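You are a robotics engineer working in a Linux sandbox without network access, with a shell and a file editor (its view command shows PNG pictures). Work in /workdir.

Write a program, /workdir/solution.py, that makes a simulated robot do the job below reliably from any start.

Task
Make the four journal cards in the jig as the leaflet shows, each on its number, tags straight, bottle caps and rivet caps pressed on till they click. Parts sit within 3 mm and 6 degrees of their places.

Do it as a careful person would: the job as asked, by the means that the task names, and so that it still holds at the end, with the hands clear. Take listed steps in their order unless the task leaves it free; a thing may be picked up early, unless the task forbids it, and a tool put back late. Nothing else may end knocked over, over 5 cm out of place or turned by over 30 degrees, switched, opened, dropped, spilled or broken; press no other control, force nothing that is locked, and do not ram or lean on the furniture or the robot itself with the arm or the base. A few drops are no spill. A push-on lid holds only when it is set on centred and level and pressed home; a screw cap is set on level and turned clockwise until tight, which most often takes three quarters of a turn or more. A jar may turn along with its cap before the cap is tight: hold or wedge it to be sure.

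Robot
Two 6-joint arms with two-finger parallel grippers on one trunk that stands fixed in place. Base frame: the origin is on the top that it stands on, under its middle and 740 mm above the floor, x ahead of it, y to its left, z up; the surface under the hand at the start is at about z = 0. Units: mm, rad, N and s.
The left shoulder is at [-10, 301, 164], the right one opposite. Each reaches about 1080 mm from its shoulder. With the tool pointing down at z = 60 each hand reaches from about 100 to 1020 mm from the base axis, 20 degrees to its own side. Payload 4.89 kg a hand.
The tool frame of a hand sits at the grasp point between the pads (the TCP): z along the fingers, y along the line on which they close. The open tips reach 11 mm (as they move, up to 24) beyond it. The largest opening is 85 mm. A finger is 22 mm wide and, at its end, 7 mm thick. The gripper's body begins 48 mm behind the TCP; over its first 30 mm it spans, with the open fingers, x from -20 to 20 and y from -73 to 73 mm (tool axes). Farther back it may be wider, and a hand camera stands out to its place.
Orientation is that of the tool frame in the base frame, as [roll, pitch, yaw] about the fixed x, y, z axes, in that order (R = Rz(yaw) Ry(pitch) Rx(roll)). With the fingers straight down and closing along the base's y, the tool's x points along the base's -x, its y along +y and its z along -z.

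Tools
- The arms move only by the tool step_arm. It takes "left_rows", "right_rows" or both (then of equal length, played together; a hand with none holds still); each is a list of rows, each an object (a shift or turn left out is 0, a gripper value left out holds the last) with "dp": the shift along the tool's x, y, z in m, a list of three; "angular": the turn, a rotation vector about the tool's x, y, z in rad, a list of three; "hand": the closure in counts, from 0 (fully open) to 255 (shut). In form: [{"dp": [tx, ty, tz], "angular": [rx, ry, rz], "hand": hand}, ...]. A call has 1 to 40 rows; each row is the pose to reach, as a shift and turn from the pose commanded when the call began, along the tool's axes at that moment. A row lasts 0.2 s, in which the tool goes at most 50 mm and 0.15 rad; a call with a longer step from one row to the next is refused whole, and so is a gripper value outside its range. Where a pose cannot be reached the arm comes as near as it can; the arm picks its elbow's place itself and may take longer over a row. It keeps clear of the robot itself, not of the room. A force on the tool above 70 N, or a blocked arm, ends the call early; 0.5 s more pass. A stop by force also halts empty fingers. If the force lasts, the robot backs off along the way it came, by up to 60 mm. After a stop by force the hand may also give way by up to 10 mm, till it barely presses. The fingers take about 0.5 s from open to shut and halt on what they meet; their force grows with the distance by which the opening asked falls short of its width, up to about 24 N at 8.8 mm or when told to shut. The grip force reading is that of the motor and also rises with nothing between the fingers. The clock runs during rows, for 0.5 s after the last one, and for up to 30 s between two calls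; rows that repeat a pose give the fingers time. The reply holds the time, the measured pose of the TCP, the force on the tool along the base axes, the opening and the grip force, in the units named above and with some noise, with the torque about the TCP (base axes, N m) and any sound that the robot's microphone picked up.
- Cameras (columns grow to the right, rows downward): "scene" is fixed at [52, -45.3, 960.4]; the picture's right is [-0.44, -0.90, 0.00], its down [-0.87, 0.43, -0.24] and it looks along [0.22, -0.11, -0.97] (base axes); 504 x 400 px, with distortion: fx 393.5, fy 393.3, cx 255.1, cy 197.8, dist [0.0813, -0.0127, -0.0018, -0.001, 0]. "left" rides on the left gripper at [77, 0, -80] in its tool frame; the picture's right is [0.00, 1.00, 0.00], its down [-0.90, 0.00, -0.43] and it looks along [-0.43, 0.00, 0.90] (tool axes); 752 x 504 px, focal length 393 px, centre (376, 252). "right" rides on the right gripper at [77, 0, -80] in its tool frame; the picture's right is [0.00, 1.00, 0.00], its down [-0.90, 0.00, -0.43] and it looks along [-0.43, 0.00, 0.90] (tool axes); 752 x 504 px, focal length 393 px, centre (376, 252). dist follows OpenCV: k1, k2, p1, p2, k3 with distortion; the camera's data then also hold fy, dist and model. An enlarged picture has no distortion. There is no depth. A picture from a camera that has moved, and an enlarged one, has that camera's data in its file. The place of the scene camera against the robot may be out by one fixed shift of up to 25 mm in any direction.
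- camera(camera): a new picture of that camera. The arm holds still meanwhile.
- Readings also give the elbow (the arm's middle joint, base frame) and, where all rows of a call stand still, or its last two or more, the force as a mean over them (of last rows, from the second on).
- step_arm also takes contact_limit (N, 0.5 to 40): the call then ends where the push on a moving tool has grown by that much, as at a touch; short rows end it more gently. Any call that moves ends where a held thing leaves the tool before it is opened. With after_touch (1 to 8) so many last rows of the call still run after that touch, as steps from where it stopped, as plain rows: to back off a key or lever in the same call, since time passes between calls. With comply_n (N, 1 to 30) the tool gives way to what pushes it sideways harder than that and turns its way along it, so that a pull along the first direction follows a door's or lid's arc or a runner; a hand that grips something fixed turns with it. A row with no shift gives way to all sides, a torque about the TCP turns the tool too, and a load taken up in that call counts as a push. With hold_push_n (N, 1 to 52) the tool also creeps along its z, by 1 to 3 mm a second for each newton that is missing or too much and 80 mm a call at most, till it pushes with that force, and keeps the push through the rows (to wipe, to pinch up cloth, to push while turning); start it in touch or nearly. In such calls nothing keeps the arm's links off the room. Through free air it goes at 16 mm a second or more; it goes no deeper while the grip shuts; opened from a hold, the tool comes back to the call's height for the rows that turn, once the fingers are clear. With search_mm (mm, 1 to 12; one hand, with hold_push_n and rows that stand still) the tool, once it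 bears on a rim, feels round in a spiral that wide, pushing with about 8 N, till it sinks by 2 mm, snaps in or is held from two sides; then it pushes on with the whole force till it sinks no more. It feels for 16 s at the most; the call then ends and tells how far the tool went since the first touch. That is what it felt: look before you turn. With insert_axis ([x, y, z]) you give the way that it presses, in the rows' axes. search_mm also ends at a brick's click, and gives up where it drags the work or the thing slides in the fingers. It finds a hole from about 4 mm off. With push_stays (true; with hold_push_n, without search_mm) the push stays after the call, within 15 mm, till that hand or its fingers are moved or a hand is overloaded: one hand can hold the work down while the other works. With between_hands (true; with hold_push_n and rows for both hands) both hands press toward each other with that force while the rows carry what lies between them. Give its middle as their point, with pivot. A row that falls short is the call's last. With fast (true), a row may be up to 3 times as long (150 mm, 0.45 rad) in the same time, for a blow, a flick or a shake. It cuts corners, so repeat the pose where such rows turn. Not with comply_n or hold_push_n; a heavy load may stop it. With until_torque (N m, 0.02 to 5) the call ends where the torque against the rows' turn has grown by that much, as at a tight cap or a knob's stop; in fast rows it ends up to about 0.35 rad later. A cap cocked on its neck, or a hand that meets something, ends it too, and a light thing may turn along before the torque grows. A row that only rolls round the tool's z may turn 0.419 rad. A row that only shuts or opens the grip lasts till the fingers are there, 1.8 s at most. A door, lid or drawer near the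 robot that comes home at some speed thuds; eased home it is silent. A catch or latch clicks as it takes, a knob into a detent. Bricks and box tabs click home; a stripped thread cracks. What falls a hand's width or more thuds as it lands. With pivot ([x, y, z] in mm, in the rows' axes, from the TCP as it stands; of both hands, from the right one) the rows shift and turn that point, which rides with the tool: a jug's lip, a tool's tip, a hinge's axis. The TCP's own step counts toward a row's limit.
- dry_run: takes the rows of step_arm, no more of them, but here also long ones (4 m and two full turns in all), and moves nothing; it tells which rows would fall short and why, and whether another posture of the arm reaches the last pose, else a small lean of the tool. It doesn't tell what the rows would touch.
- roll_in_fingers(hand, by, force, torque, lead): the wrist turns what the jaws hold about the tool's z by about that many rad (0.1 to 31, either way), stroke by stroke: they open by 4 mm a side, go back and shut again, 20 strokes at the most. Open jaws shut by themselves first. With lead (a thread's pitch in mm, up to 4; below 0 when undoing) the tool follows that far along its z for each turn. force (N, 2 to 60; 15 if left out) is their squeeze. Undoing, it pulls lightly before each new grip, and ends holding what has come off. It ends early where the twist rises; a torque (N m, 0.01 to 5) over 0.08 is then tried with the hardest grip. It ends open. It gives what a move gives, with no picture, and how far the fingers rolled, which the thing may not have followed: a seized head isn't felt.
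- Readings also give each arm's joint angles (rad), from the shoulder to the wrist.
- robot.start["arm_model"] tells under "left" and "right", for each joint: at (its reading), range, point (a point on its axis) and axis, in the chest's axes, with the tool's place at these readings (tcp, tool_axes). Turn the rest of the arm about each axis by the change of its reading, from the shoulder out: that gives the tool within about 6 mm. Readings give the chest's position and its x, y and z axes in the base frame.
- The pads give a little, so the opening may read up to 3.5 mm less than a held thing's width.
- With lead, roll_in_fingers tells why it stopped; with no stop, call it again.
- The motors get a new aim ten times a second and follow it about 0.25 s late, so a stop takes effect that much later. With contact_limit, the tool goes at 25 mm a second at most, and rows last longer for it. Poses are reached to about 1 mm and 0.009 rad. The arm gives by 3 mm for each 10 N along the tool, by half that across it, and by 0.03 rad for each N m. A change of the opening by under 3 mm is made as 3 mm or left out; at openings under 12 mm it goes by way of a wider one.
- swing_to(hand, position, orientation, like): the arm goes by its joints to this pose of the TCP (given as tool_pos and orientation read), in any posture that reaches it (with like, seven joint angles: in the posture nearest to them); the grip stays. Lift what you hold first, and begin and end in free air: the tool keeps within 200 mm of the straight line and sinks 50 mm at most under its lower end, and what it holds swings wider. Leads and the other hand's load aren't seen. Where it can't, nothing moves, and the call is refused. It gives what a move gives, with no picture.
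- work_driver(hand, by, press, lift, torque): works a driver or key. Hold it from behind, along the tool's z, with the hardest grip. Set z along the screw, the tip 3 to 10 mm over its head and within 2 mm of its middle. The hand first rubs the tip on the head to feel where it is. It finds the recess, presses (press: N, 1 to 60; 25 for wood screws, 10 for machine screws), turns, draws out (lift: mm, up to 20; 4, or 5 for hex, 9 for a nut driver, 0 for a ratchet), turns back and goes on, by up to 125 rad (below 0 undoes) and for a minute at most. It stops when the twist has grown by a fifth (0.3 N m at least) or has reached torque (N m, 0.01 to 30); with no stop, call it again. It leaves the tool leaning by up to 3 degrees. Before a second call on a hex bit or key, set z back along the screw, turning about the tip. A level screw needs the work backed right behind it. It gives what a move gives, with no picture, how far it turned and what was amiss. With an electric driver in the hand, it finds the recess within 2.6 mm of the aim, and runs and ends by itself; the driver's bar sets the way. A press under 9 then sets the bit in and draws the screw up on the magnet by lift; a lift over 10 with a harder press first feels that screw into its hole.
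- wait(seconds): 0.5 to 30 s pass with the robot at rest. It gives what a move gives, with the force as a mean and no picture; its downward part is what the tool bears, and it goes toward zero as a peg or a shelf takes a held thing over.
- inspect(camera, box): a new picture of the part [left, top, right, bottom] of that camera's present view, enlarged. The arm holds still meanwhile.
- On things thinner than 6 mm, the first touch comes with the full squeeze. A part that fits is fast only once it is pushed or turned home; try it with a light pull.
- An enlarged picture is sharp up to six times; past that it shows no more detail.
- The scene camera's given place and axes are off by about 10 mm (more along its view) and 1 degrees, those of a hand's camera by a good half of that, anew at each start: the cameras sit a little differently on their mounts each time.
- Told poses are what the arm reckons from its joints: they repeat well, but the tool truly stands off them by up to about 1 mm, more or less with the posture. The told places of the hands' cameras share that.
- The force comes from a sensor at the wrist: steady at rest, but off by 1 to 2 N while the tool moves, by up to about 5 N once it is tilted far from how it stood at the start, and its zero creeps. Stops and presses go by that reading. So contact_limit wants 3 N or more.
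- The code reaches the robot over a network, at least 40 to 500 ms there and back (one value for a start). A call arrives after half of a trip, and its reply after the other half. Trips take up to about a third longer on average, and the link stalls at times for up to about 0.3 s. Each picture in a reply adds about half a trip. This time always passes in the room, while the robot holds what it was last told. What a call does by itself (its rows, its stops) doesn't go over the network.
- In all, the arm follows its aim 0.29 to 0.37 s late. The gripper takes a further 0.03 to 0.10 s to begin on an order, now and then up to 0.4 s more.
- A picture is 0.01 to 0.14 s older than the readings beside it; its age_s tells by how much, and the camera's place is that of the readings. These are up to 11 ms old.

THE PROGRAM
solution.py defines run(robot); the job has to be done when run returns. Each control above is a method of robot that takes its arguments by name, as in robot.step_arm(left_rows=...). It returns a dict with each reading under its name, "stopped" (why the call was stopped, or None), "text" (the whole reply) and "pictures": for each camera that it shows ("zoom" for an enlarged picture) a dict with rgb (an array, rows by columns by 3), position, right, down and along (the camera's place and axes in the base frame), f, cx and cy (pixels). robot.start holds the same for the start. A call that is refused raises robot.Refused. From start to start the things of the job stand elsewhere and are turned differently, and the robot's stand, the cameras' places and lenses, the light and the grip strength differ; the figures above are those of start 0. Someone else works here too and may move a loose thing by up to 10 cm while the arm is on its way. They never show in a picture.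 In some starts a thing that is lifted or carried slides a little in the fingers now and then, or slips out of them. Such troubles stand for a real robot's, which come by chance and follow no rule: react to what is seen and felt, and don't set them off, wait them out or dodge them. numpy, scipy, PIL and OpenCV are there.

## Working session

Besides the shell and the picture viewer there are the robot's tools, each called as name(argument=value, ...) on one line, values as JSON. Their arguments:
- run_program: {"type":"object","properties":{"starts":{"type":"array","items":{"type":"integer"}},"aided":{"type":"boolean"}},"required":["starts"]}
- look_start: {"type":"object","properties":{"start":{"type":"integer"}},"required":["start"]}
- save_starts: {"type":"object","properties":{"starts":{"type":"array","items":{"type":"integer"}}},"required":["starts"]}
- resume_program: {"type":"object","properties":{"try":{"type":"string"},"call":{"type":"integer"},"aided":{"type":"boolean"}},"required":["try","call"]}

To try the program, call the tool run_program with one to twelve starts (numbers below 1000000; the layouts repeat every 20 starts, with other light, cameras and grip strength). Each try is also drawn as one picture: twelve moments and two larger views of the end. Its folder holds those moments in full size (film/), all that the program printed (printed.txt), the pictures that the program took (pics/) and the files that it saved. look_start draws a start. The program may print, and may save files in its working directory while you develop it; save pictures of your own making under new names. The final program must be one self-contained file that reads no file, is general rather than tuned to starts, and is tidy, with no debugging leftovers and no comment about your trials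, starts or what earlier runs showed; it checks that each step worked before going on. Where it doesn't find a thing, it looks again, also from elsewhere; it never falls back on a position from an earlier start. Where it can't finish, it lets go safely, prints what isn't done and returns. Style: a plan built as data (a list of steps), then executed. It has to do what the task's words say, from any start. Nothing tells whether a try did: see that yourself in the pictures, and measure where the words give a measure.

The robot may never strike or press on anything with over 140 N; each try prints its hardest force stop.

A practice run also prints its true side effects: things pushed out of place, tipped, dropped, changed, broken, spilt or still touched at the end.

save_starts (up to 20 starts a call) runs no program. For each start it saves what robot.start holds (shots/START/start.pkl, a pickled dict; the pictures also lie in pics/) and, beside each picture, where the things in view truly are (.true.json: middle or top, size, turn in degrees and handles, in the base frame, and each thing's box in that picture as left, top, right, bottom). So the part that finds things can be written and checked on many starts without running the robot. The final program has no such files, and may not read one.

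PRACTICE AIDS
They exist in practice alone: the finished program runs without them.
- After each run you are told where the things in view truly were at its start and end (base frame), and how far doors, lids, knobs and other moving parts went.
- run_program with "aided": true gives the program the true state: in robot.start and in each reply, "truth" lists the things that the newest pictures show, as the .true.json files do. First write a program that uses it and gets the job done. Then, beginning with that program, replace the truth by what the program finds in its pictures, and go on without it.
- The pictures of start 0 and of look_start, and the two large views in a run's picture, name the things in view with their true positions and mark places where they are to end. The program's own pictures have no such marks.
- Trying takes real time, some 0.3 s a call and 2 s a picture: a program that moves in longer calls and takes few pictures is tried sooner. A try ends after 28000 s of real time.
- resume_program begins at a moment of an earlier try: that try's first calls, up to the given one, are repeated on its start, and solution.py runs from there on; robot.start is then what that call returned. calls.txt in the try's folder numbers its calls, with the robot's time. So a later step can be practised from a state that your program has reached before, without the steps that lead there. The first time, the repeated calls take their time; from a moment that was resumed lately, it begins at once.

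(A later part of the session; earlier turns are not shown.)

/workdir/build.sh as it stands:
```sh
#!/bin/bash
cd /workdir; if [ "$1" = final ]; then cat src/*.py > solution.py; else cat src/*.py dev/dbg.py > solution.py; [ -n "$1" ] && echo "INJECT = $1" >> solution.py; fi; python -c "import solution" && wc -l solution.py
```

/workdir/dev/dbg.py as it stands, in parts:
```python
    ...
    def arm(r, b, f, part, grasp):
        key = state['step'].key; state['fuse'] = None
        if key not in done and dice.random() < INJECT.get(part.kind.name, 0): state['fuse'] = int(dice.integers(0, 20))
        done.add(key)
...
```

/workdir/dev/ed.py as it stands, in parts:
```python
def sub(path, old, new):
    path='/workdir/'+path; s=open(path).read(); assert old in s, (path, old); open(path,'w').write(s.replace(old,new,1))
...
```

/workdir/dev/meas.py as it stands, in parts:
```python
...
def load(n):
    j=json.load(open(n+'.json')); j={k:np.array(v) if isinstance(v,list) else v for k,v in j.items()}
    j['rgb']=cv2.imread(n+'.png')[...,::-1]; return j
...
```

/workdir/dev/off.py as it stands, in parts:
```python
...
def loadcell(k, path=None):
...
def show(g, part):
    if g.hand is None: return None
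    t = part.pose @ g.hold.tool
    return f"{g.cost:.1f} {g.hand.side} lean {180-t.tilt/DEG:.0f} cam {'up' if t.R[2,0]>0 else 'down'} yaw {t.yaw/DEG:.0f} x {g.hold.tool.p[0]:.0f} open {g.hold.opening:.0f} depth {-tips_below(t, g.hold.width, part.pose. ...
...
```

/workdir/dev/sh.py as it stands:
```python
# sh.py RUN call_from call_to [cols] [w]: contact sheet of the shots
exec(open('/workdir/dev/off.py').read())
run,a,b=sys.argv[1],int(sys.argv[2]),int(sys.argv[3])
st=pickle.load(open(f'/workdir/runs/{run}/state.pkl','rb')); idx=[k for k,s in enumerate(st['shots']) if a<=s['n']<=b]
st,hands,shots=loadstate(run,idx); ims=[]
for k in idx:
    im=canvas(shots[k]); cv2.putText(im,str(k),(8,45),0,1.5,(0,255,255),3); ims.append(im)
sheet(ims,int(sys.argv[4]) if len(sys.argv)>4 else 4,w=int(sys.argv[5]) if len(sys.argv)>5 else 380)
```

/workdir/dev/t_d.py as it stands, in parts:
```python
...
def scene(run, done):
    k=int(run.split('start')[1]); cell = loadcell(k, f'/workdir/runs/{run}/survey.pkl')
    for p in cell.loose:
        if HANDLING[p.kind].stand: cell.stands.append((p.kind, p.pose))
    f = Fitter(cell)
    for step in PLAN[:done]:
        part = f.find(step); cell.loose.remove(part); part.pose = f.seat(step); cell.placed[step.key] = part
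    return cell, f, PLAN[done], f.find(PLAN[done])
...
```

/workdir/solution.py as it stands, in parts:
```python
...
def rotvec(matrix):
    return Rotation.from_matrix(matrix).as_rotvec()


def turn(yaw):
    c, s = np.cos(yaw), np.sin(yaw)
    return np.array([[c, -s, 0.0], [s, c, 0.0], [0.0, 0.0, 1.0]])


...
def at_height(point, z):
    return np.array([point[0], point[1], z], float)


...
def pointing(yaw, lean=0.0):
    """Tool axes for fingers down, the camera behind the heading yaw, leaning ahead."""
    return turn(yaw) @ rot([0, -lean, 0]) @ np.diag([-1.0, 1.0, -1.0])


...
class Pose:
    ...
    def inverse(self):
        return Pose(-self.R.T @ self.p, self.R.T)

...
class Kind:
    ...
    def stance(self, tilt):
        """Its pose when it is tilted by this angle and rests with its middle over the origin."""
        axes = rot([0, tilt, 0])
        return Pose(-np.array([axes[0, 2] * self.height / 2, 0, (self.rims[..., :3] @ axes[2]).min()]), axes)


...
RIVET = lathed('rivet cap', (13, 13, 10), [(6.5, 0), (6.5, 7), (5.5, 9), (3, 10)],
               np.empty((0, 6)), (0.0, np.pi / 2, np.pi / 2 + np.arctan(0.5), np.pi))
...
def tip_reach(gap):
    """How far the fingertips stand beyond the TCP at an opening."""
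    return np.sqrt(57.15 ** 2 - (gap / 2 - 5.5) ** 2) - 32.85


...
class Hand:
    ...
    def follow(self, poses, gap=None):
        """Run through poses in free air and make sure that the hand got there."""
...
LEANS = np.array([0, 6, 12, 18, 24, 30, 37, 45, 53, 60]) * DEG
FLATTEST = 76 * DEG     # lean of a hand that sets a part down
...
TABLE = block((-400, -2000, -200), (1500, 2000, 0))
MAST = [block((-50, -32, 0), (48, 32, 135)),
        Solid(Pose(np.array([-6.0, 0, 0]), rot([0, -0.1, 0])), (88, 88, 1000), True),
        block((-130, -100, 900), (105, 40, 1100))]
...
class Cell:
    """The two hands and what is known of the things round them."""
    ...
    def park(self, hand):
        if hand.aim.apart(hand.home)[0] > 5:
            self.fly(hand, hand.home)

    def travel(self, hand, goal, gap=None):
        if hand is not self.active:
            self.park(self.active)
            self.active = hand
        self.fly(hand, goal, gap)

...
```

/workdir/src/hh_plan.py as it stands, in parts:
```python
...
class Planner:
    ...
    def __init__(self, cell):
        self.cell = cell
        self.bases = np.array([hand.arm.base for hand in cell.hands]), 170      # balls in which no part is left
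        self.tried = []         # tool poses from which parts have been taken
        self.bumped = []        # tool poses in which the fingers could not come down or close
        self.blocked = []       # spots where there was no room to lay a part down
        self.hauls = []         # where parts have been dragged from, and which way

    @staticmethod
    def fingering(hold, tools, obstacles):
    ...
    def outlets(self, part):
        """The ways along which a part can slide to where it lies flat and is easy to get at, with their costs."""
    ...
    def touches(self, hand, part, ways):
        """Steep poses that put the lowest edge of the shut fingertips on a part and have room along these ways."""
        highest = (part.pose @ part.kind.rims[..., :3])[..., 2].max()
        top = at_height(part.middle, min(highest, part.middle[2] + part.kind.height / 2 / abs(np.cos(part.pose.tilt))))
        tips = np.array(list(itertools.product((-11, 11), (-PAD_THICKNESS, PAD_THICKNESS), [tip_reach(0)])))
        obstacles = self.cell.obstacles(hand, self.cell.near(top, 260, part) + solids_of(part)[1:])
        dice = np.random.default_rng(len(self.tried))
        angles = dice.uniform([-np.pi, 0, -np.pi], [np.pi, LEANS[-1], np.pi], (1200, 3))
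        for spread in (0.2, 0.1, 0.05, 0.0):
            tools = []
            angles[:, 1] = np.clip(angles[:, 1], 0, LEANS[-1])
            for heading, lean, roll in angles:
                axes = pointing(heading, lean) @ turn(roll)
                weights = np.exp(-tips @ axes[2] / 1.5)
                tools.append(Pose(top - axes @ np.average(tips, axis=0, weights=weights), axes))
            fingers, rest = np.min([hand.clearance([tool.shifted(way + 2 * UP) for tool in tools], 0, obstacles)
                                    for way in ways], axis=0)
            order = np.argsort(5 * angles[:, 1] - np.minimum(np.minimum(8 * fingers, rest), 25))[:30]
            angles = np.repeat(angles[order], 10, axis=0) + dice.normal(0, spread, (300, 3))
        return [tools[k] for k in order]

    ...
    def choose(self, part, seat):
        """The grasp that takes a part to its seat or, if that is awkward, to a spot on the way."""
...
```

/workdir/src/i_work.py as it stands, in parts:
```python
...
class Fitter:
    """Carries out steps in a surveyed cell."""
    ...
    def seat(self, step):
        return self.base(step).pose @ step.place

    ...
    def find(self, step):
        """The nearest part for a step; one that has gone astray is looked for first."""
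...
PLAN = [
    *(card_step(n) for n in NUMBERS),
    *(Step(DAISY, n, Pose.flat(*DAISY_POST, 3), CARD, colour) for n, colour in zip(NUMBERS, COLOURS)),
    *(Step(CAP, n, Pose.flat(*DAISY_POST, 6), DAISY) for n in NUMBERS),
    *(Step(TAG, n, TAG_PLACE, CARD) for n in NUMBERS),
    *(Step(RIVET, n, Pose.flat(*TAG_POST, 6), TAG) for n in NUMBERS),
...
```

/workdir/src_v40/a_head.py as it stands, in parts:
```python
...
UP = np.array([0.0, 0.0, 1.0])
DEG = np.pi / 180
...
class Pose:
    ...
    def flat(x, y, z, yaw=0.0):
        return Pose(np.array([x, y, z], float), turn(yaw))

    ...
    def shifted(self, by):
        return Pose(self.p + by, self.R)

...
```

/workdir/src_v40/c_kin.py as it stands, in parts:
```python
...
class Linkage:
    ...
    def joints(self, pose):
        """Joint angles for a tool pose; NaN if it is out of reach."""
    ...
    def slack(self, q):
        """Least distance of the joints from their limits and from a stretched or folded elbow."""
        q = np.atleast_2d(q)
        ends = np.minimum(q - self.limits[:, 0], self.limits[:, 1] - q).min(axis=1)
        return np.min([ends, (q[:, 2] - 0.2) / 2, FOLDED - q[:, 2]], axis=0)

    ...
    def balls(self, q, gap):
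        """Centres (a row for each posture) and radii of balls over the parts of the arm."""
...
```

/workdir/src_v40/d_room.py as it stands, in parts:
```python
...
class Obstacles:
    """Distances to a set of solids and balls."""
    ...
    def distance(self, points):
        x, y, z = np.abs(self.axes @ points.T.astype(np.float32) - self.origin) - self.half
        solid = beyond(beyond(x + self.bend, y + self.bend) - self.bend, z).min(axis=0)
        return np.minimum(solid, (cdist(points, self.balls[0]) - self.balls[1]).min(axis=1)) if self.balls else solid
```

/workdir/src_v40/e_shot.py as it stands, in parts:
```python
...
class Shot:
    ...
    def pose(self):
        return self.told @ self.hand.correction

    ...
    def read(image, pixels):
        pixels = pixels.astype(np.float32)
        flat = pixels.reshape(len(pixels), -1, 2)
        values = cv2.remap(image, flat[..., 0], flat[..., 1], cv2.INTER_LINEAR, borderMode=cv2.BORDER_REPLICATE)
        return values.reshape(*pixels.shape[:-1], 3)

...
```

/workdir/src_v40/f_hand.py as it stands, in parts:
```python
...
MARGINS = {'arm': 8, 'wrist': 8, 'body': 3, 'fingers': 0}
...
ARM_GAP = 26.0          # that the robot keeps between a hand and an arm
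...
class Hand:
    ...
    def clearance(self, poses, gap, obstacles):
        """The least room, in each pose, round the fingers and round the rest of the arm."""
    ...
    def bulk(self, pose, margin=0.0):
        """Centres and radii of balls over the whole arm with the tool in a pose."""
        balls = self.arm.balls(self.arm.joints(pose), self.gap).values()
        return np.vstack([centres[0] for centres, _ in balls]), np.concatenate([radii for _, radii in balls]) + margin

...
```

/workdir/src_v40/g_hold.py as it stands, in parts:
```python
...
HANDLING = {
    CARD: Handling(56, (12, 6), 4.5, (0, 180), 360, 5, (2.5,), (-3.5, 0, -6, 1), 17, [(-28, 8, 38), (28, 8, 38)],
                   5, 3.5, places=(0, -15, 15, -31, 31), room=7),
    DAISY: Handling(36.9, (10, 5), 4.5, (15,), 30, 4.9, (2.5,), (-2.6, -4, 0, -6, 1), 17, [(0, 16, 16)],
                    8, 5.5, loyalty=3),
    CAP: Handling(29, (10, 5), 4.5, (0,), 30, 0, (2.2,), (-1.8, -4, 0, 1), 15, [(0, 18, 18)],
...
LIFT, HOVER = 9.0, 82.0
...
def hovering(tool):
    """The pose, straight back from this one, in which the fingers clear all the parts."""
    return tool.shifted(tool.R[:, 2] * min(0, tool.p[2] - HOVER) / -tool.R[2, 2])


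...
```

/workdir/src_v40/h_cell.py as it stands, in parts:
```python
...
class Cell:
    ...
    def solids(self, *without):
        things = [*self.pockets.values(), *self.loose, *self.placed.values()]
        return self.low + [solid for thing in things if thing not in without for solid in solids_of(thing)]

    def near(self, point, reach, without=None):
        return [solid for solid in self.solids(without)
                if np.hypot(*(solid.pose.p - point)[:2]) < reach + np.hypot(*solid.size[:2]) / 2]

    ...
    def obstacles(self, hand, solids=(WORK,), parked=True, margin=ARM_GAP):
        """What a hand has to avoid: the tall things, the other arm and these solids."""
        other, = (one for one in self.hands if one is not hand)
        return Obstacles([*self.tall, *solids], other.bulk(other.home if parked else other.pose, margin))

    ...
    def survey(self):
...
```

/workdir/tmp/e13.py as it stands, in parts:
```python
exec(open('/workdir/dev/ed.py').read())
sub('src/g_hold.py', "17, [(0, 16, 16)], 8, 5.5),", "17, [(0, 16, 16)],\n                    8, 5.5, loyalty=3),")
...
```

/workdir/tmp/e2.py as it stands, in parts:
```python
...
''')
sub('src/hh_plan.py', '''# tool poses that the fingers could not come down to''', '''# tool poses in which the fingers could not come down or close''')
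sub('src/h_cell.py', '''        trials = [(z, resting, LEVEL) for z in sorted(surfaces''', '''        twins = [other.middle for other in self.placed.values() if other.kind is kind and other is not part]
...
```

```bash
cd /workdir && cat > dev/t_x.py <<'E'
exec(open('/workdir/dev/t_d.py').read().split("if __name__")[0])
cell, f, step, part = scene(sys.argv[1], 18)
cell.loose=[part]
for x,y in eval(sys.argv[2]):
    part.pose = Pose.flat(x, y, 0, 0); part.rough=False; part.put_off=0
    try: g=f.planner.choose(part, f.seat(step)); print(x,y, show(g, part))
    except Trouble: print(x,y, 'FAIL')
    P=f.planner; outs=P.outlets(part)
    print('  outlets', [(round(float(c),1), w[:2].round().tolist()) for c,w in outs[:4]])
    for hand in cell.hands:
        ts=P.touches(hand, part, np.zeros((1,3)))
        ob = cell.obstacles(hand, cell.near(part.pose.p, 260, part))
        for t in ts[:1]:
            print('  ', hand.side, 'lean %.0f'%(180-t.tilt/DEG), t.R[:,2], [hand.clearance([q],0,ob)[:,0].round(1).tolist() for q in [t.shifted(2*UP)]+[t.shifted(LIFT*UP+s*(hovering(t).p-t.p)) for s in (0,.35,.9)]])
E
OMP_NUM_THREADS=1 python dev/t_x.py 042_start255 "[(155.57,-391.27),(154.5,-396)]" & OMP_NUM_THREADS=1 python dev/t_x.py 042_start255 "[(124,-435),(145,-456)]" > tmp/o2.txt; wait; cat tmp/o2.txt; awk '/== rivet cap on card 9/{f=1} f' runs/042_start255/log.txt | cut -c1-170 | head -8
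```

```text
155.57 -391.27 FAIL
  outlets [(3.3, [16.0, 58.0]), (3.7, [10.0, 39.0]), (3.9, [14.0, 14.0]), (4.4, [0.0, 100.0])]
   right lean 53 [-0.74 -0.3  -0.6 ] [[11.6, -4.5], [18.6, -7.5], [30.8, 10.5], [51.7, 46.4]]
   left lean 58 [-0.68 -0.51 -0.53] [[-0.4, -3.3], [-3.3, 2.2], [17.9, 21.4], [53.2, 41.3]]
154.5 -396 FAIL
  outlets [(3.4, [16.0, 58.0]), (4.1, [10.0, 39.0]), (4.2, [21.0, 77.0]), (4.4, [0.0, 100.0])]
   right lean 53 [-0.75 -0.3  -0.6 ] [[11.6, -6.6], [18.6, -9.6], [30.9, 8.2], [51.5, 41.5]]
   left lean 60 [-0.17 -0.85 -0.5 ] [[-1.4, -8.6], [-4.4, -8.8], [6.3, -1.6], [40.5, 8.3]]
124 -435 FAIL
  outlets [(5.2, [50.0, 87.0]), (5.2, [104.0, -60.0]), (5.4, [87.0, -50.0]), (5.9, [31.0, 116.0])]
   right lean 60 [-0.85 -0.16 -0.5 ] [[11.7, -33.4], [18.7, -37.5], [37.1, -25.5], [57.0, -24.0]]
   left lean 60 [-0.87 -0.03 -0.5 ] [[-29.4, -28.3], [-33.4, -28.6], [-inf, -inf], [-inf, -inf]]
145 -456 FAIL
  outlets [(4.4, [69.0, -40.0]), (5.2, [26.0, 97.0]), (5.6, [52.0, -30.0]), (5.9, [31.0, 116.0])]
   right lean 60 [-0.76 -0.42 -0.5 ] [[11.7, -10.8], [18.7, -13.9], [30.9, 1.7], [56.0, 30.9]]
   left lean 60 [-0.67 -0.55 -0.5 ] [[-6.2, -13.4], [-9.3, -13.6], [2.0, 10.1], [38.2, 43.1]]
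[607 1158s] == rivet cap on card 9 
[611 1168s]   locate True rivet cap [ 155.1  -390.43   -0.  ] yaw -0.6 tilt 0.0 was [ 155.57 -391.27   -0.  ] shares [0.91, 0.91, 0.58] 52 shots [162, 163] 
[611 1168s] !! TROUBLE Trouble neither hand can get at the rivet cap | gap 85.3 at [ 253.7 -379.5  128.8]
[615 1199s]   locate True rivet cap [ 154.83 -390.41   -0.  ] yaw -0.6 tilt 0.0 was [ 155.1  -390.43   -0.  ] shares [0.87, 0.87, 0.51] 52 shots [164, 165] 
[615 1199s] !! TROUBLE Trouble neither hand can get at the rivet cap | gap 85.3 at [ 252.8 -378.9  129.4]
[619 1229s]   locate True rivet cap [ 155.01 -390.49   -0.  ] yaw -0.6 tilt 0.0 was [ 154.83 -390.41   -0.  ] shares [0.86, 0.86, 0.53] 52 shots [166, 167] 
[619 1229s] !! TROUBLE Trouble neither hand can get at the rivet cap | gap 85.3 at [ 252.8 -378.6  129.2]
[623 1261s]   locate True rivet cap [ 155.08 -390.47   -0.  ] yaw -0.6 tilt 0.0 was [ 155.01 -390.49   -0.  ] shares [0.91, 0.91, 0.57] 52 shots [168, 169] 
```

```bash
cd /workdir && cat > dev/t_why.py <<'E'
exec(open('/workdir/dev/t_d.py').read().split("if __name__")[0])
def why(cell, hand, pose, gap, solids):
    q=hand.arm.joints(pose); balls=hand.arm.balls(q,gap); other,=(h for h in cell.hands if h is not hand)
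    out={'q':q.round(2).tolist(),'joints': round(float(200*hand.arm.slack(q)[0]-12),1)}
    oc,orad=other.bulk(other.home, ARM_GAP)
    for name,m in MARGINS.items():
        c,r=balls[name]; c=c[0]
        ds=[(Obstacles([s]).distance(c)-r).min()-m for s in [*cell.tall,*solids]]; k=int(np.argmin(ds))
        d=cdist(c,oc)-r[:,None]-orad-m; i,j=np.unravel_index(d.argmin(),d.shape)
        out[name]=(f'solid{k}',round(float(ds[k]),1),f'other{j}',round(float(d.min()),1))
    for one,two in itertools.product(('body','fingers'),('column','arm')):
        d=cdist(balls[one][0][0],balls[two][0][0])-balls[one][1][:,None]-balls[two][1]-ARM_GAP-4
        out[one+'-'+two]=(round(float(d.min()),1), int(np.unravel_index(d.argmin(),d.shape)[1]))
    return out
if __name__=='__main__':
  cell, f, step, part = scene(sys.argv[1], 18)
  cell.loose=[part]; print([h.arm.base for h in cell.hands])
  for x,y in eval(sys.argv[2]):
    part.pose = Pose.flat(x, y, 0, 0); P=f.planner
    for hand in cell.hands:
        t=P.touches(hand, part, np.zeros((1,3)))[0]
        print(x,y,hand.side,t.R[:,2], why(cell,hand,t.shifted(9*UP),0,cell.near(part.pose.p,260,part)))
E
python dev/t_why.py 042_start255 "[(155.57,-391.27),(124,-435)]"; python - <<'E'
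import pickle,numpy as np
s=pickle.load(open('/workdir/shots/15/start.pkl','rb'))
np.set_printoptions(precision=2,suppress=True)
for k,v in s['arm_model']['right'].items(): print(k, np.array(v))
print(s['chest position'], s['chest axes'])
E
```

```text
[array([  59.9, -420.1,  164. ]), array([ 59.9, 419.9, 164. ])]
155.57 -391.27 right [-0.74 -0.3  -0.6 ] {'q': [-0.11, -0.0, 2.57, 1.7, 1.96, -1.79], 'joints': 34.5, 'arm': ('solid3', 52.5, 'other66', 413.5), 'wrist': ('solid3', 31.6, 'other6', 498.4), 'body': ('solid13', 3.1, 'other6', 519.2), 'fingers': ('solid8', 18.6, 'other6', 588.3), 'body-column': (-0.8, 1), 'body-arm': (51.2, 18), 'fingers-column': (-7.5, 1), 'fingers-arm': (158.9, 18)}
155.57 -391.27 left [-0.68 -0.51 -0.53] {'q': [1.0, 0.92, 1.39, 2.44, 0.56, -0.22], 'joints': 107.2, 'arm': ('solid1', 67.2, 'other6', 231.4), 'wrist': ('solid11', 59.3, 'other6', 85.6), 'body': ('solid16', 3.7, 'other1', 2.2), 'fingers': ('solid8', 18.9, 'other1', -3.3), 'body-column': (490.6, 9), 'body-arm': (134.1, 18), 'fingers-column': (608.6, 9), 'fingers-arm': (282.5, 18)}
124 -435 right [-0.85 -0.16 -0.5 ] {'q': [-0.41, 0.04, 2.62, 1.7, 2.08, -1.71], 'joints': 23.7, 'arm': ('solid3', -4.9, 'other66', 420.5), 'wrist': ('solid3', -24.2, 'other6', 560.2), 'body': ('solid16', -2.3, 'other6', 577.5), 'fingers': ('solid8', 18.7, 'other6', 632.6), 'body-column': (-30.9, 1), 'body-arm': (36.3, 18), 'fingers-column': (-37.5, 1), 'fingers-arm': (144.9, 18)}
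124 -435 left [-0.87 -0.03 -0.5 ] {'q': [1.09, 1.43, 0.15, 0.94, 0.67, 2.24], 'joints': -17.0, 'arm': ('solid1', 24.5, 'other6', 124.2), 'wrist': ('solid3', 45.3, 'other2', 67.7), 'body': ('solid3', -6.8, 'other1', -28.6), 'fingers': ('solid8', 18.6, 'other1', -33.4), 'body-column': (601.1, 9), 'body-arm': (130.5, 18), 'fingers-column': (632.8, 9), 'fingers-arm': (277.2, 18)}
at [-0.19 -0.58  0.    2.    1.42  1.57 -0.19]
range [[-2.97  2.97]
 [-1.66  1.95]
 [ 0.    0.  ]
 [ 0.03  2.86]
 [-1.15  4.76]
 [-2.97  2.97]
 [-3.05  3.05]]
point [[  60.  -420.     0. ]
 [  85.8 -284.4    0. ]
 [  85.8 -284.4    0. ]
 [-167.8 -369.5  355.3]
 [ 213.  -442.   413.6]
 [ 236.7 -317.2  413.6]
 [ 335.2 -336.   313.8]]
axis [[ 0.    0.    1.  ]
 [ 0.19  0.98  0.  ]
 [ 0.    0.    0.  ]
 [ 0.19  0.98  0.  ]
 [-0.19 -0.98  0.  ]
 [-0.98  0.19 -0.  ]
 [ 0.   -0.   -1.  ]]
slides [False False False False False False False]
tcp [ 335.5 -336.2  171.8]
tool_axes [[-1. -0. -0.]
 [-0.  1. -0.]
 [ 0. -0. -1.]]
[-0.1, -0.1, 164.0] [[1.0, 0.0004, 0.0], [-0.0004, 1.0, 0.0], [0.0, 0.0, 1.0]]
```

```bash
cd /workdir && cp solution.py tmp/sol_dev.py && cat src/*.py > solution.py && cat >> solution.py <<'E'

def run(robot):
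    np.set_printoptions(precision=1, suppress=True, linewidth=200)
    cell = Cell(robot)
    cell.tall = [*MAST]
    for hand in cell.hands:
        hand.follow([hand.aim]); cell.park(hand)
    b = cell.hands[0].arm.base; print(b)
    tips = np.array(list(itertools.product((-11, 11), (-7, 7), [tip_reach(0)])))
    for hand, az, lean, roll, z in [(1, 17, 55, 0, 10), (1, 17, 55, 90, 10), (1, 17, 68, 0, 10), (1, 40, 40, 0, 10), (1, 40, 55, 0, 19), (1, 40, 20, 0, 10), (0, 17, 55, 0, 10), (0, 17, 68, 0, 10), (0, 0, 40, 0, 10)]:
        h = cell.hands[hand]; d = turn(az*DEG)[:, 0]
        def tool(r):
            axes = pointing(az*DEG + np.pi + (20*DEG if hand else 0), lean*DEG) @ turn(roll*DEG)
            w = np.exp(-tips @ axes[2] / 1.5)
            return Pose(at_height(b + r*d, z) - axes @ np.average(tips, axis=0, weights=w), axes)
        try: cell.travel(h, hovering(tool(170)), 0)
        except Trouble as e: print(hand, az, lean, roll, e); continue
        rs = np.arange(170, 50, -4)
        steps = [h.aim.inverse() @ tool(r) for r in rs]
        r = robot.dry_run(**{h.side + '_rows': [{'dp': (s.p/1000).tolist(), 'angular': rotvec(s.R).tolist()} for s in steps]})
        room = h.clearance([tool(r) for r in rs], 0, cell.obstacles(h, [TABLE]))
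        print(h.side, az, lean, roll, z, 'model ok to', rs[(room[0] > 1) & (room[1] > -4)].min(initial=999), r['text'][:420].replace('\n', ' | '))
E
```

```text
(no output)
```

run_program(starts=[15])

```text
start 15: the program ran to its end; ended at 49 s after 19 calls; force stops 0; side effects: none; picture: runs/043_start15/film.png
truly, at the start (base frame, mm): number eight card middle [350.0, 156.0, 23.0], turned -91.0 degrees; yellow daisy middle [301.0, -323.0, 19.0], turned -92.0 degrees; wish tag middle [418.0, 144.0, 19.0], turned -91.0 degrees; number five card middle [264.0, 157.0, 23.0], turned -91.0 degrees; white daisy middle [437.0, -329.0, 19.0], turned -92.0 degrees; wish tag middle [416.0, 54.0, 19.0], turned -91.0 degrees; number three card middle [348.0, 44.0, 23.0], turned -91.0 degrees; orange daisy middle [233.0, -321.0, 19.0], turned -92.0 degrees; wish tag middle [468.0, 143.0, 19.0], turned -91.0 degrees; number nine card middle [262.0, 45.0, 23.0], turned -91.0 degrees; pink daisy middle [369.0, -326.0, 19.0], turned -92.0 degrees; wish tag middle [466.0, 53.0, 19.0], turned -91.0 degrees; navy bottle cap middle [231.0, -387.0, 19.0], turned -92.0 degrees; brass rivet cap middle [612.0, -435.0, 5.0], turned 159.0 degrees; navy bottle cap middle [299.0, -389.0, 19.0], turned -92.0 degrees; brass rivet cap middle [226.0, -210.0, 5.0], turned 42.0 degrees
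truly, at the end (base frame, mm): number eight card middle [350.0, 156.0, 23.0], turned -91.0 degrees; yellow daisy middle [301.0, -323.0, 19.0], turned -92.0 degrees; wish tag middle [418.0, 144.0, 19.0], turned -91.0 degrees; number five card middle [264.0, 157.0, 23.0], turned -91.0 degrees; white daisy middle [437.0, -329.0, 19.0], turned -92.0 degrees; wish tag middle [416.0, 54.0, 19.0], turned -91.0 degrees; number three card middle [348.0, 44.0, 23.0], turned -91.0 degrees; orange daisy middle [233.0, -321.0, 19.0], turned -92.0 degrees; wish tag middle [468.0, 143.0, 19.0], turned -91.0 degrees; number nine card middle [262.0, 45.0, 23.0], turned -91.0 degrees; pink daisy middle [369.0, -326.0, 19.0], turned -92.0 degrees; wish tag middle [466.0, 53.0, 19.0], turned -91.0 degrees; navy bottle cap middle [231.0, -387.0, 19.0], turned -92.0 degrees; navy bottle cap middle [299.0, -389.0, 19.0], turned -92.0 degrees; brass rivet cap middle [226.0, -210.0, 5.0], turned 42.0 degrees; brass rivet cap middle [152.0, -479.0, 5.0], turned 174.0 degrees
[  59.9 -420.1  164. ]
left 17 55 0 10 model ok to 110 left hand would fall short: row 20, 21, 22, 23, 24, 25, 26, 27, 28, 29, 30 (row 20: the arm would meet the robot's body; short by 6.0 mm and 0.0 rad; no clear posture reaches the last pose from here)
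left 17 55 90 10 model ok to 106 left hand would fall short: row 1, 2, 3, 4, 5, 6, 7, 8, 9, 10, 11, 12, 13, 14, 15, 16, 17, 18, 19, 20, 21, 22, 23, 24, 25, 26, 27, 28, 29, 30 (row 1: joint 6 at its end (1 is at the shoulder); short by 24.0 mm and 0.017 rad; no clear posture reaches the last pose from here)
1 17 68 0 the left arm has no free way
left 40 40 0 10 model ok to 114 left hand would fall short: row 15, 16, 17, 18, 19, 20, 21, 22, 23, 24, 25, 26, 27, 28, 29, 30 (row 15: the arm would meet the other arm; short by 5.0 mm and 0.0 rad; no clear posture reaches the last pose from here)
left 40 55 0 19 model ok to 114 left hand would fall short: row 16, 17, 18, 19, 20, 21, 22, 23, 24, 25, 26, 27, 28, 29, 30 (row 16: the arm would meet the robot's body; short by 5.0 mm and 0.0 rad; no clear posture reaches the last pose from here)
left 40 20 0 10 model ok to 146 left hand would fall short: row 7, 8, 9, 10, 11, 12, 13, 14, 15, 16, 17, 18, 19, 20, 21, 22, 23, 24, 25, 26, 27, 28, 29, 30 (row 7: the arm would meet the other arm; short by 5.0 mm and 0.0 rad; no clear posture reaches the last pose from here)
right 17 55 0 10 model ok to 110 right hand would fall short: row 20, 21, 22, 23, 24, 25, 26, 27, 28, 29, 30 (row 20: the arm would meet the robot's body; short by 6.0 mm and 0.0 rad; no clear posture reaches the last pose from here)
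0 17 68 0 the right arm has no free way
0 0 40 0 the right arm did not get to its pose (stopped in row 5 (right hand): the arm was blocked; the commanded pose is now the measured one)
```

```bash
cd /workdir && cp tmp/sol_dev.py solution.py && python - <<'E'
exec(open('/workdir/dev/ed.py').read())
F='src/hh_plan.py'
sub(F, '[np.pi, LEANS[-1], np.pi], (1200, 3))', '[np.pi, FLATTEST, np.pi], (1500, 3))')
sub(F, 'np.clip(angles[:, 1], 0, LEANS[-1])', 'np.clip(angles[:, 1], 0, FLATTEST)')
E
cat > dev/t_x.py <<'E'
exec(open('/workdir/dev/t_d.py').read().split("if __name__")[0])
run, a = sys.argv[1].split(':')
cell, f, step, part = scene(run, 18); cell.loose=[part]
x,y,tilt,yaw = eval(a)
for off in (0,3):
    part.pose = Pose.flat(x, y, 0, yaw*DEG) @ RIVET.stance(tilt*DEG); part.rough=False; part.put_off=off
    try: g=f.planner.choose(part, f.seat(step)); print(sys.argv[1], off, show(g, part)); break
    except Trouble: pass
else: print(sys.argv[1], 'FAIL')
E
time (for a in 042_start255:{155.6,-391.3,0,0} ; do :; done; (for a in 155.6,-391.3,0,0 150,-400,0,0 140,-470,0,0 612,-435,0,0; do echo 042_start255:$a; done; for a in 554,-350,0,0 554,-344,0,0 600,-348,0,0 600,-340,0,0 630,-350,0,0 690,-400,0,0 545,-340,0,0 680,-480,0,0; do echo 039_start152:$a; done) | OMP_NUM_THREADS=1 xargs -P 2 -n1 python dev/t_x.py)
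```

```text
042_start255:150,-400,0,0 FAIL
042_start255:155.6,-391.3,0,0 FAIL
042_start255:612,-435,0,0 0 6.7 left lean 55 cam up yaw -96 x -14 open 0 depth 15.1 HAUL [-96.59 -25.88   0.  ]
042_start255:140,-470,0,0 FAIL
039_start152:554,-350,0,0 3 9.9 right lean 40 cam up yaw -99 x -9 open 0 depth 14.0 HAUL [-34.64 -20.     0.  ]
039_start152:554,-344,0,0 FAIL
039_start152:600,-340,0,0 FAIL
039_start152:600,-348,0,0 FAIL
039_start152:690,-400,0,0 FAIL
039_start152:630,-350,0,0 FAIL
039_start152:680,-480,0,0 0 7.8 right lean 53 cam up yaw -74 x -6 open 0 depth 11.8 HAUL [-115.91   31.06    0.  ]
039_start152:545,-340,0,0 FAIL
real	2m18.489s
user	4m14.363s
sys	0m10.573s
```

```bash
cd /workdir && python - <<'E'
exec(open('/workdir/dev/ed.py').read())
F='src/hh_plan.py'
sub(F, '[np.pi, FLATTEST, np.pi], (1500, 3))', '[np.pi, LEANS[-1], np.pi], (1200, 3))')
sub(F, 'np.clip(angles[:, 1], 0, FLATTEST)', 'np.clip(angles[:, 1], 0, LEANS[-1])')
sub(F, '''        dice = np.random.default_rng(len(self.tried))
        angles = dice.uniform(''', '''        angles = self.dice.uniform(''')
sub(F, 'axis=0) + dice.normal(', 'axis=0) + self.dice.normal(')
sub(F, '''        self.hauls = []         # where parts have been dragged from, and which way
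''', '''        self.hauls = []         # where parts have been dragged from, and which way
        self.dice = np.random.default_rng(0)
''')
E
cat > dev/t_mc.py <<'E'
exec(open('/workdir/dev/t_d.py').read().split("if __name__")[0])
run = sys.argv[1]; k=int(run.split('start')[1])
cell = loadcell(k, f'/workdir/runs/{run}/survey.pkl')
rivets=[p for p in cell.loose if p.kind is RIVET]
for p in cell.loose:
    if HANDLING[p.kind].stand: cell.stands.append((p.kind, p.pose))
f = Fitter(cell)
for step in PLAN[:16]:
    part = f.find(step); cell.loose.remove(part); part.pose = f.seat(step); cell.placed[step.key] = part
step=PLAN[17]; rng=np.random.default_rng(k); b=cell.hands[0].arm.base
for part in rivets:
    cell.loose=[part]; p0=part.pose.p.copy(); n=0
    for _ in range(200):
        p=p0+rng.uniform(30,100)*turn(rng.uniform(0,7))[:,0]
        ob=Obstacles([*cell.tall,*cell.solids(part)])
        z=next((z for z in (0,9) if ob.distance(np.array([at_height(p,z+9.5)]))[0]>9.2 and ob.distance(np.array([at_height(p,z-.5)]))[0]<0.1), None)
        l=cell.tall[len(MAST)+1]; loc=l.pose.inverse()@at_height(p,0)
        if z is None or np.hypot(*(p-b)[:2])<75 or p[0]<20 or (abs(loc[1])<l.size[1]/2+6 and loc[2]<0): continue
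        part.pose=Pose(at_height(p,z)); res='FAIL'
        for off in (0,3):
            part.put_off=off; part.rough=False
            try: g=f.planner.choose(part,f.seat(step)); res='ok'+'DHR'[0 if g.goal else 1 if g.haul is not None else 2]+str(off); break
            except Trouble: pass
        side=cell.tall[len(MAST)].pose.p[1]+200; edge=l.pose@[-l.size[0]/2,-l.size[1]/2,10]
        print(k%20, res, part.pose.p.round(), 'col %.0f wall %.0f leaf %.0f,%.0f'%(np.hypot(*(p-b)[:2]), p[1]-side, p[0]-edge[0], edge[1]-p[1]), flush=True)
        n+=1
        if n==5: break
E
(for k in 230 231 232 233 234 236 237 238 239 240; do echo 041_start$k; done; for k in 235 241 242 243 244 245 246 247 248 249; do echo 042_start$k; done) | OMP_NUM_THREADS=1 xargs -P 2 -n1 python dev/t_mc.py > tmp/mc.txt 2>&1; awk '{print $2}' tmp/mc.txt | sort | uniq -c; grep -v ok tmp/mc.txt
```

```text
     19 FAIL
    316 okD0
     15 okH0
      1 okH3
     34 okR0
10 FAIL [ 710. -683.    0.] col 701 wall 154 leaf 180,9
10 FAIL [ 677. -704.    0.] col 679 wall 134 leaf 147,30
19 FAIL [ 652. -370.    0.] col 594 wall 168 leaf 132,30
15 FAIL [  94. -526.    0.] col 112 wall 14 leaf -430,137
19 FAIL [ 645. -397.    0.] col 586 wall 141 leaf 125,57
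15 FAIL [  82. -520.    0.] col 103 wall 20 leaf -441,131
15 FAIL [ 670. -502.    0.] col 615 wall 38 leaf 146,113
2 FAIL [ 151. -396.    0.] col 94 wall 142 leaf -377,25
15 FAIL [ 686. -436.    0.] col 626 wall 104 leaf 163,47
15 FAIL [ 652. -436.    0.] col 593 wall 104 leaf 129,47
2 FAIL [ 634. -448.    0.] col 574 wall 90 leaf 106,78
15 FAIL [ 686. -407.    0.] col 626 wall 133 leaf 162,18
2 FAIL [ 668. -450.    0.] col 609 wall 88 leaf 141,80
3 FAIL [ 148. -426.    0.] col 88 wall 112 leaf -379,-32
4 FAIL [ 135. -491.    0.] col 104 wall 48 leaf -380,86
4 FAIL [ 148. -436.    0.] col 89 wall 104 leaf -367,30
4 FAIL [ 122. -491.    0.] col 94 wall 49 leaf -393,85
8 FAIL [ 135. -382.    0.] col 84 wall 456 leaf -395,-267
8 FAIL [ 140. -399.    0.] col 83 wall 439 leaf -389,-250
```

```bash
cd /workdir; grep -l "== FAILED" runs/039_*/log.txt; python dev/sum.py 039 330 | grep -B0 "FAILED\|^039" | awk '/^039/{n=$0;c=0;next} c++<1{print n; print}' | cut -c1-420
```

```text
runs/039_start145/log.txt
runs/039_start150/log.txt
runs/039_start152/log.txt
runs/039_start153/log.txt
runs/039_start159/log.txt
039_start140
--
039_start145
--
039_start148
--
039_start150
--
039_start152
--
039_start153
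  94-142 card 3: INJ; drop; [346,-404,29]t26; neither hand can get a; **FAILED card 3 neither hand can get at the card 3
039_start154
--
039_start155
--
039_start156
--
039_start157
--
039_start158
--
039_start159
--
```

```bash
cd /workdir && python dev/sum.py 039 330 | awk '/^039/{n=$0;c=0;next} /FAILED/&&c++<1{print n; print}' | cut -c1-400; awk '/== card 3/{f=1} f' runs/039_start153/log.txt | cut -c1-230 | head -16; python dev/sh.py 039_start153 108 120 4 470
```

```text
039_start145
  552-619 card 9 review: nosearch; cannot be found; **FAILED rivet cap on card 9 the rivet cap cannot be found
039_start150
  410-476 bottle cap on card 9: neither hand can get a; **FAILED bottle cap on card 9 neither hand can get at the bottle cap
039_start152
  635-697 tag on card 9: nosearch; cannot be found; **FAILED tag on card 9 the tag cannot be found
039_start153
  94-142 card 3: INJ; drop; [346,-404,29]t26; neither hand can get a; **FAILED card 3 neither hand can get at the card 3
039_start159
  695-777 rivet cap on card 9: fingers did not close ; is not where it was; there is no free view; nosearch; cannot be found; **FAILED rivet cap on card 9 the rivet cap cannot be found
[94 217s] == card 3 
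[94 217s]   choose left cost 0.5 lean 0 cam up yaw 84 depth -3.5 at 0 open 68  direct [ 331.7  -264.39   17.  ] cpu 0.1
[99 230s]   locate True card 3 [ 332.24 -264.62   17.  ] yaw -95.8 tilt 0.0 was [ 331.7  -264.39   17.  ] shares [0.91, 0.9, 0.9] 3 shots [36, 37]  TRUE number three card [332.0, -265.0, 23.0] yaw -96.0 tilt 0
[105 240s]   feel 4 False settled [-0.54  0.12  0.12] 5 end [-0.74  0.22 -0.28] z 32.9 F [ 0.2 -0.2  0.3]
[106 242s]   pinched gap 55.9
[111 247s]    INJECTED drop of card 3 at [333.9, -404.3, 95.2] 
[111 247s] !! TROUBLE Dropped the card 3 is not in the fingers | gap 52.1 at [ 333.9 -404.3   95.2]
[111 247s] !! TROUBLE Dropped the card 3 is not in the fingers | gap 52.1 at [ 333.9 -404.3   95.2]
[111 247s] !! TROUBLE Dropped the card 3 is not in the fingers | gap 52.1 at [ 333.9 -404.3   95.2]
[111 247s] !! TROUBLE Dropped the card 3 is not in the fingers | gap 52.1 at [ 333.9 -404.3   95.2]
[114 258s]    LANDED number three card [346.0, -404.0, 29.0] yaw -90.0 tilt 26 [12.0, 46.0]
[118 265s]   locate True card 3 [ 348.83 -403.05   24.34] yaw -89.9 tilt 26.1 was [ 349.67 -406.51   12.  ] shares [0.88, 0.87, 0.87] 97 shots [40, 41]  TRUE number three card [346.0, -404.0, 29.0] yaw -90.0 tilt 26
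[118 265s]   search found card 3 [ 348.83 -403.05   24.34] yaw -89.9 tilt 26.1  TRUE number three card [346.0, -404.0, 29.0] yaw -90.0 tilt 26 shot 41
[118 265s] !! TROUBLE Trouble neither hand can get at the card 3 | gap 84.8 at [ 333.5 -379.2  159.8]
[122 292s]   locate True card 3 [ 349.05 -403.11   24.26] yaw -89.8 tilt 26.1 was [ 348.83 -403.05   24.34] shares [0.85, 0.84, 0.84] 47 shots [42, 43]  TRUE number three card [346.0, -404.0, 29.0] yaw -90.0 tilt 26
[122 292s] !! TROUBLE Trouble neither hand can get at the card 3 | gap 84.8 at [ 348.8 -371.6  171.8]
```

View /workdir/tmp/a.png

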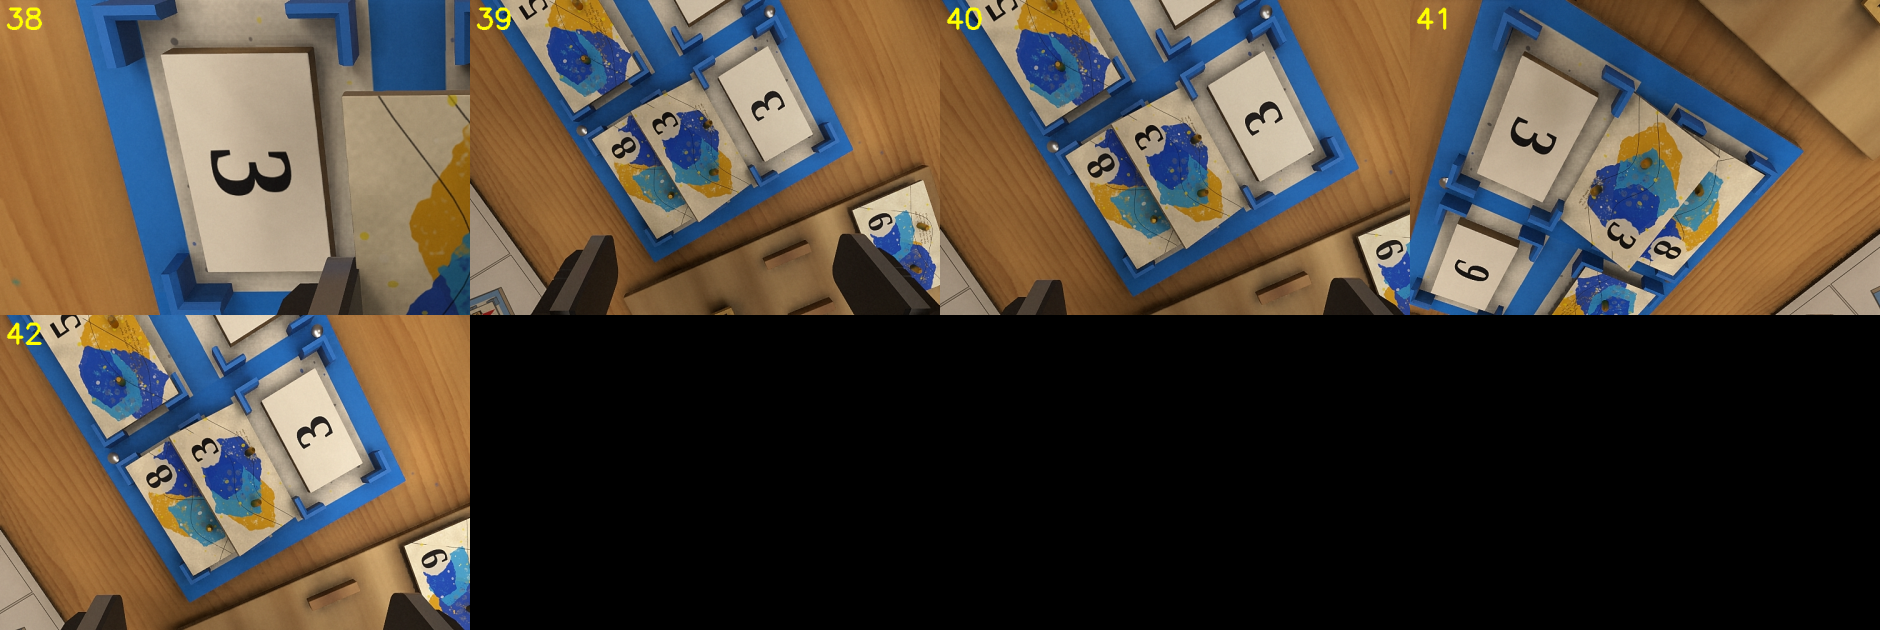

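```bash
cd /workdir && ./build.sh final && wc solution.py && python -c "import ast;ast.parse(open('solution.py').read())" && grep -n -i -E "dbg|debug|truth|open\(|pickle|trial|start [0-9]|TODO" solution.py | head -20; ls runs | tail -5
```

```text
2085 solution.py
  2085  13527 107221 solution.py
744:def identify(trial, part, shots):
746:    if trial.kind is part.kind and part.kind.period and not part.rough:
747:        trial.pose = trial.pose.spun_toward(part.pose, part.kind.period)
748:        if np.dot(trial.pose.apart(part.pose), [1, 40]) < 4:
750:    return any(recognise(shot, trial) for shot in shots[::-1])
1431:        shots, trials = [shot for shot in shots if len(shot.trace(thing, 0, 1)[0]) > 12], [(0.25, thing.pose)]
1433:            thing.pose = trials[0][1] @ Pose.flat(*offset, 0)
1435:            trials.append((share - 0.03 * min(thing.pose.apart(trials[0][1])[0], 2.5) ** 2, thing.pose))
1436:        share, thing.pose = max(trials, key=lambda trial: trial[0])
1437:        return share > trials[0][0]
1452:        trials = [(z, resting, LEVEL) for z in sorted(surfaces, key=lambda z: abs(z - foot))]
1454:        trials += [(z, *free) for z in (foot, 6, 16, 28) for free in freer]
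1456:        for z, groups, slack in trials:
1462:                trial = Thing(face, start, part.label)
1463:                if slack is not LEVEL and fit(trial, [shot], slack, 3.5, cover) < 0.4:
1465:                found, doubt = fit(trial, shots, slack, 2.5, cover, 0.5), 0.12 * (slack is not LEVEL)
1466:                doubt += 0.1 * (kind is RIVET and not part.rough and abs(trial.pose.tilt - part.pose.tilt) > 1)
1467:                buried = min(fixed.distance(trial.middle[None])[0] + 2.5, trial.middle[2] + 1) < kind.height / 2
1468:                known = any(np.linalg.norm(twin - trial.middle) < 5 for twin in twins)
1469:                if found - doubt > merit and not buried and not known and identify(trial, part, shots):
042_start248
042_start249
042_start250
042_start255
043_start15
```

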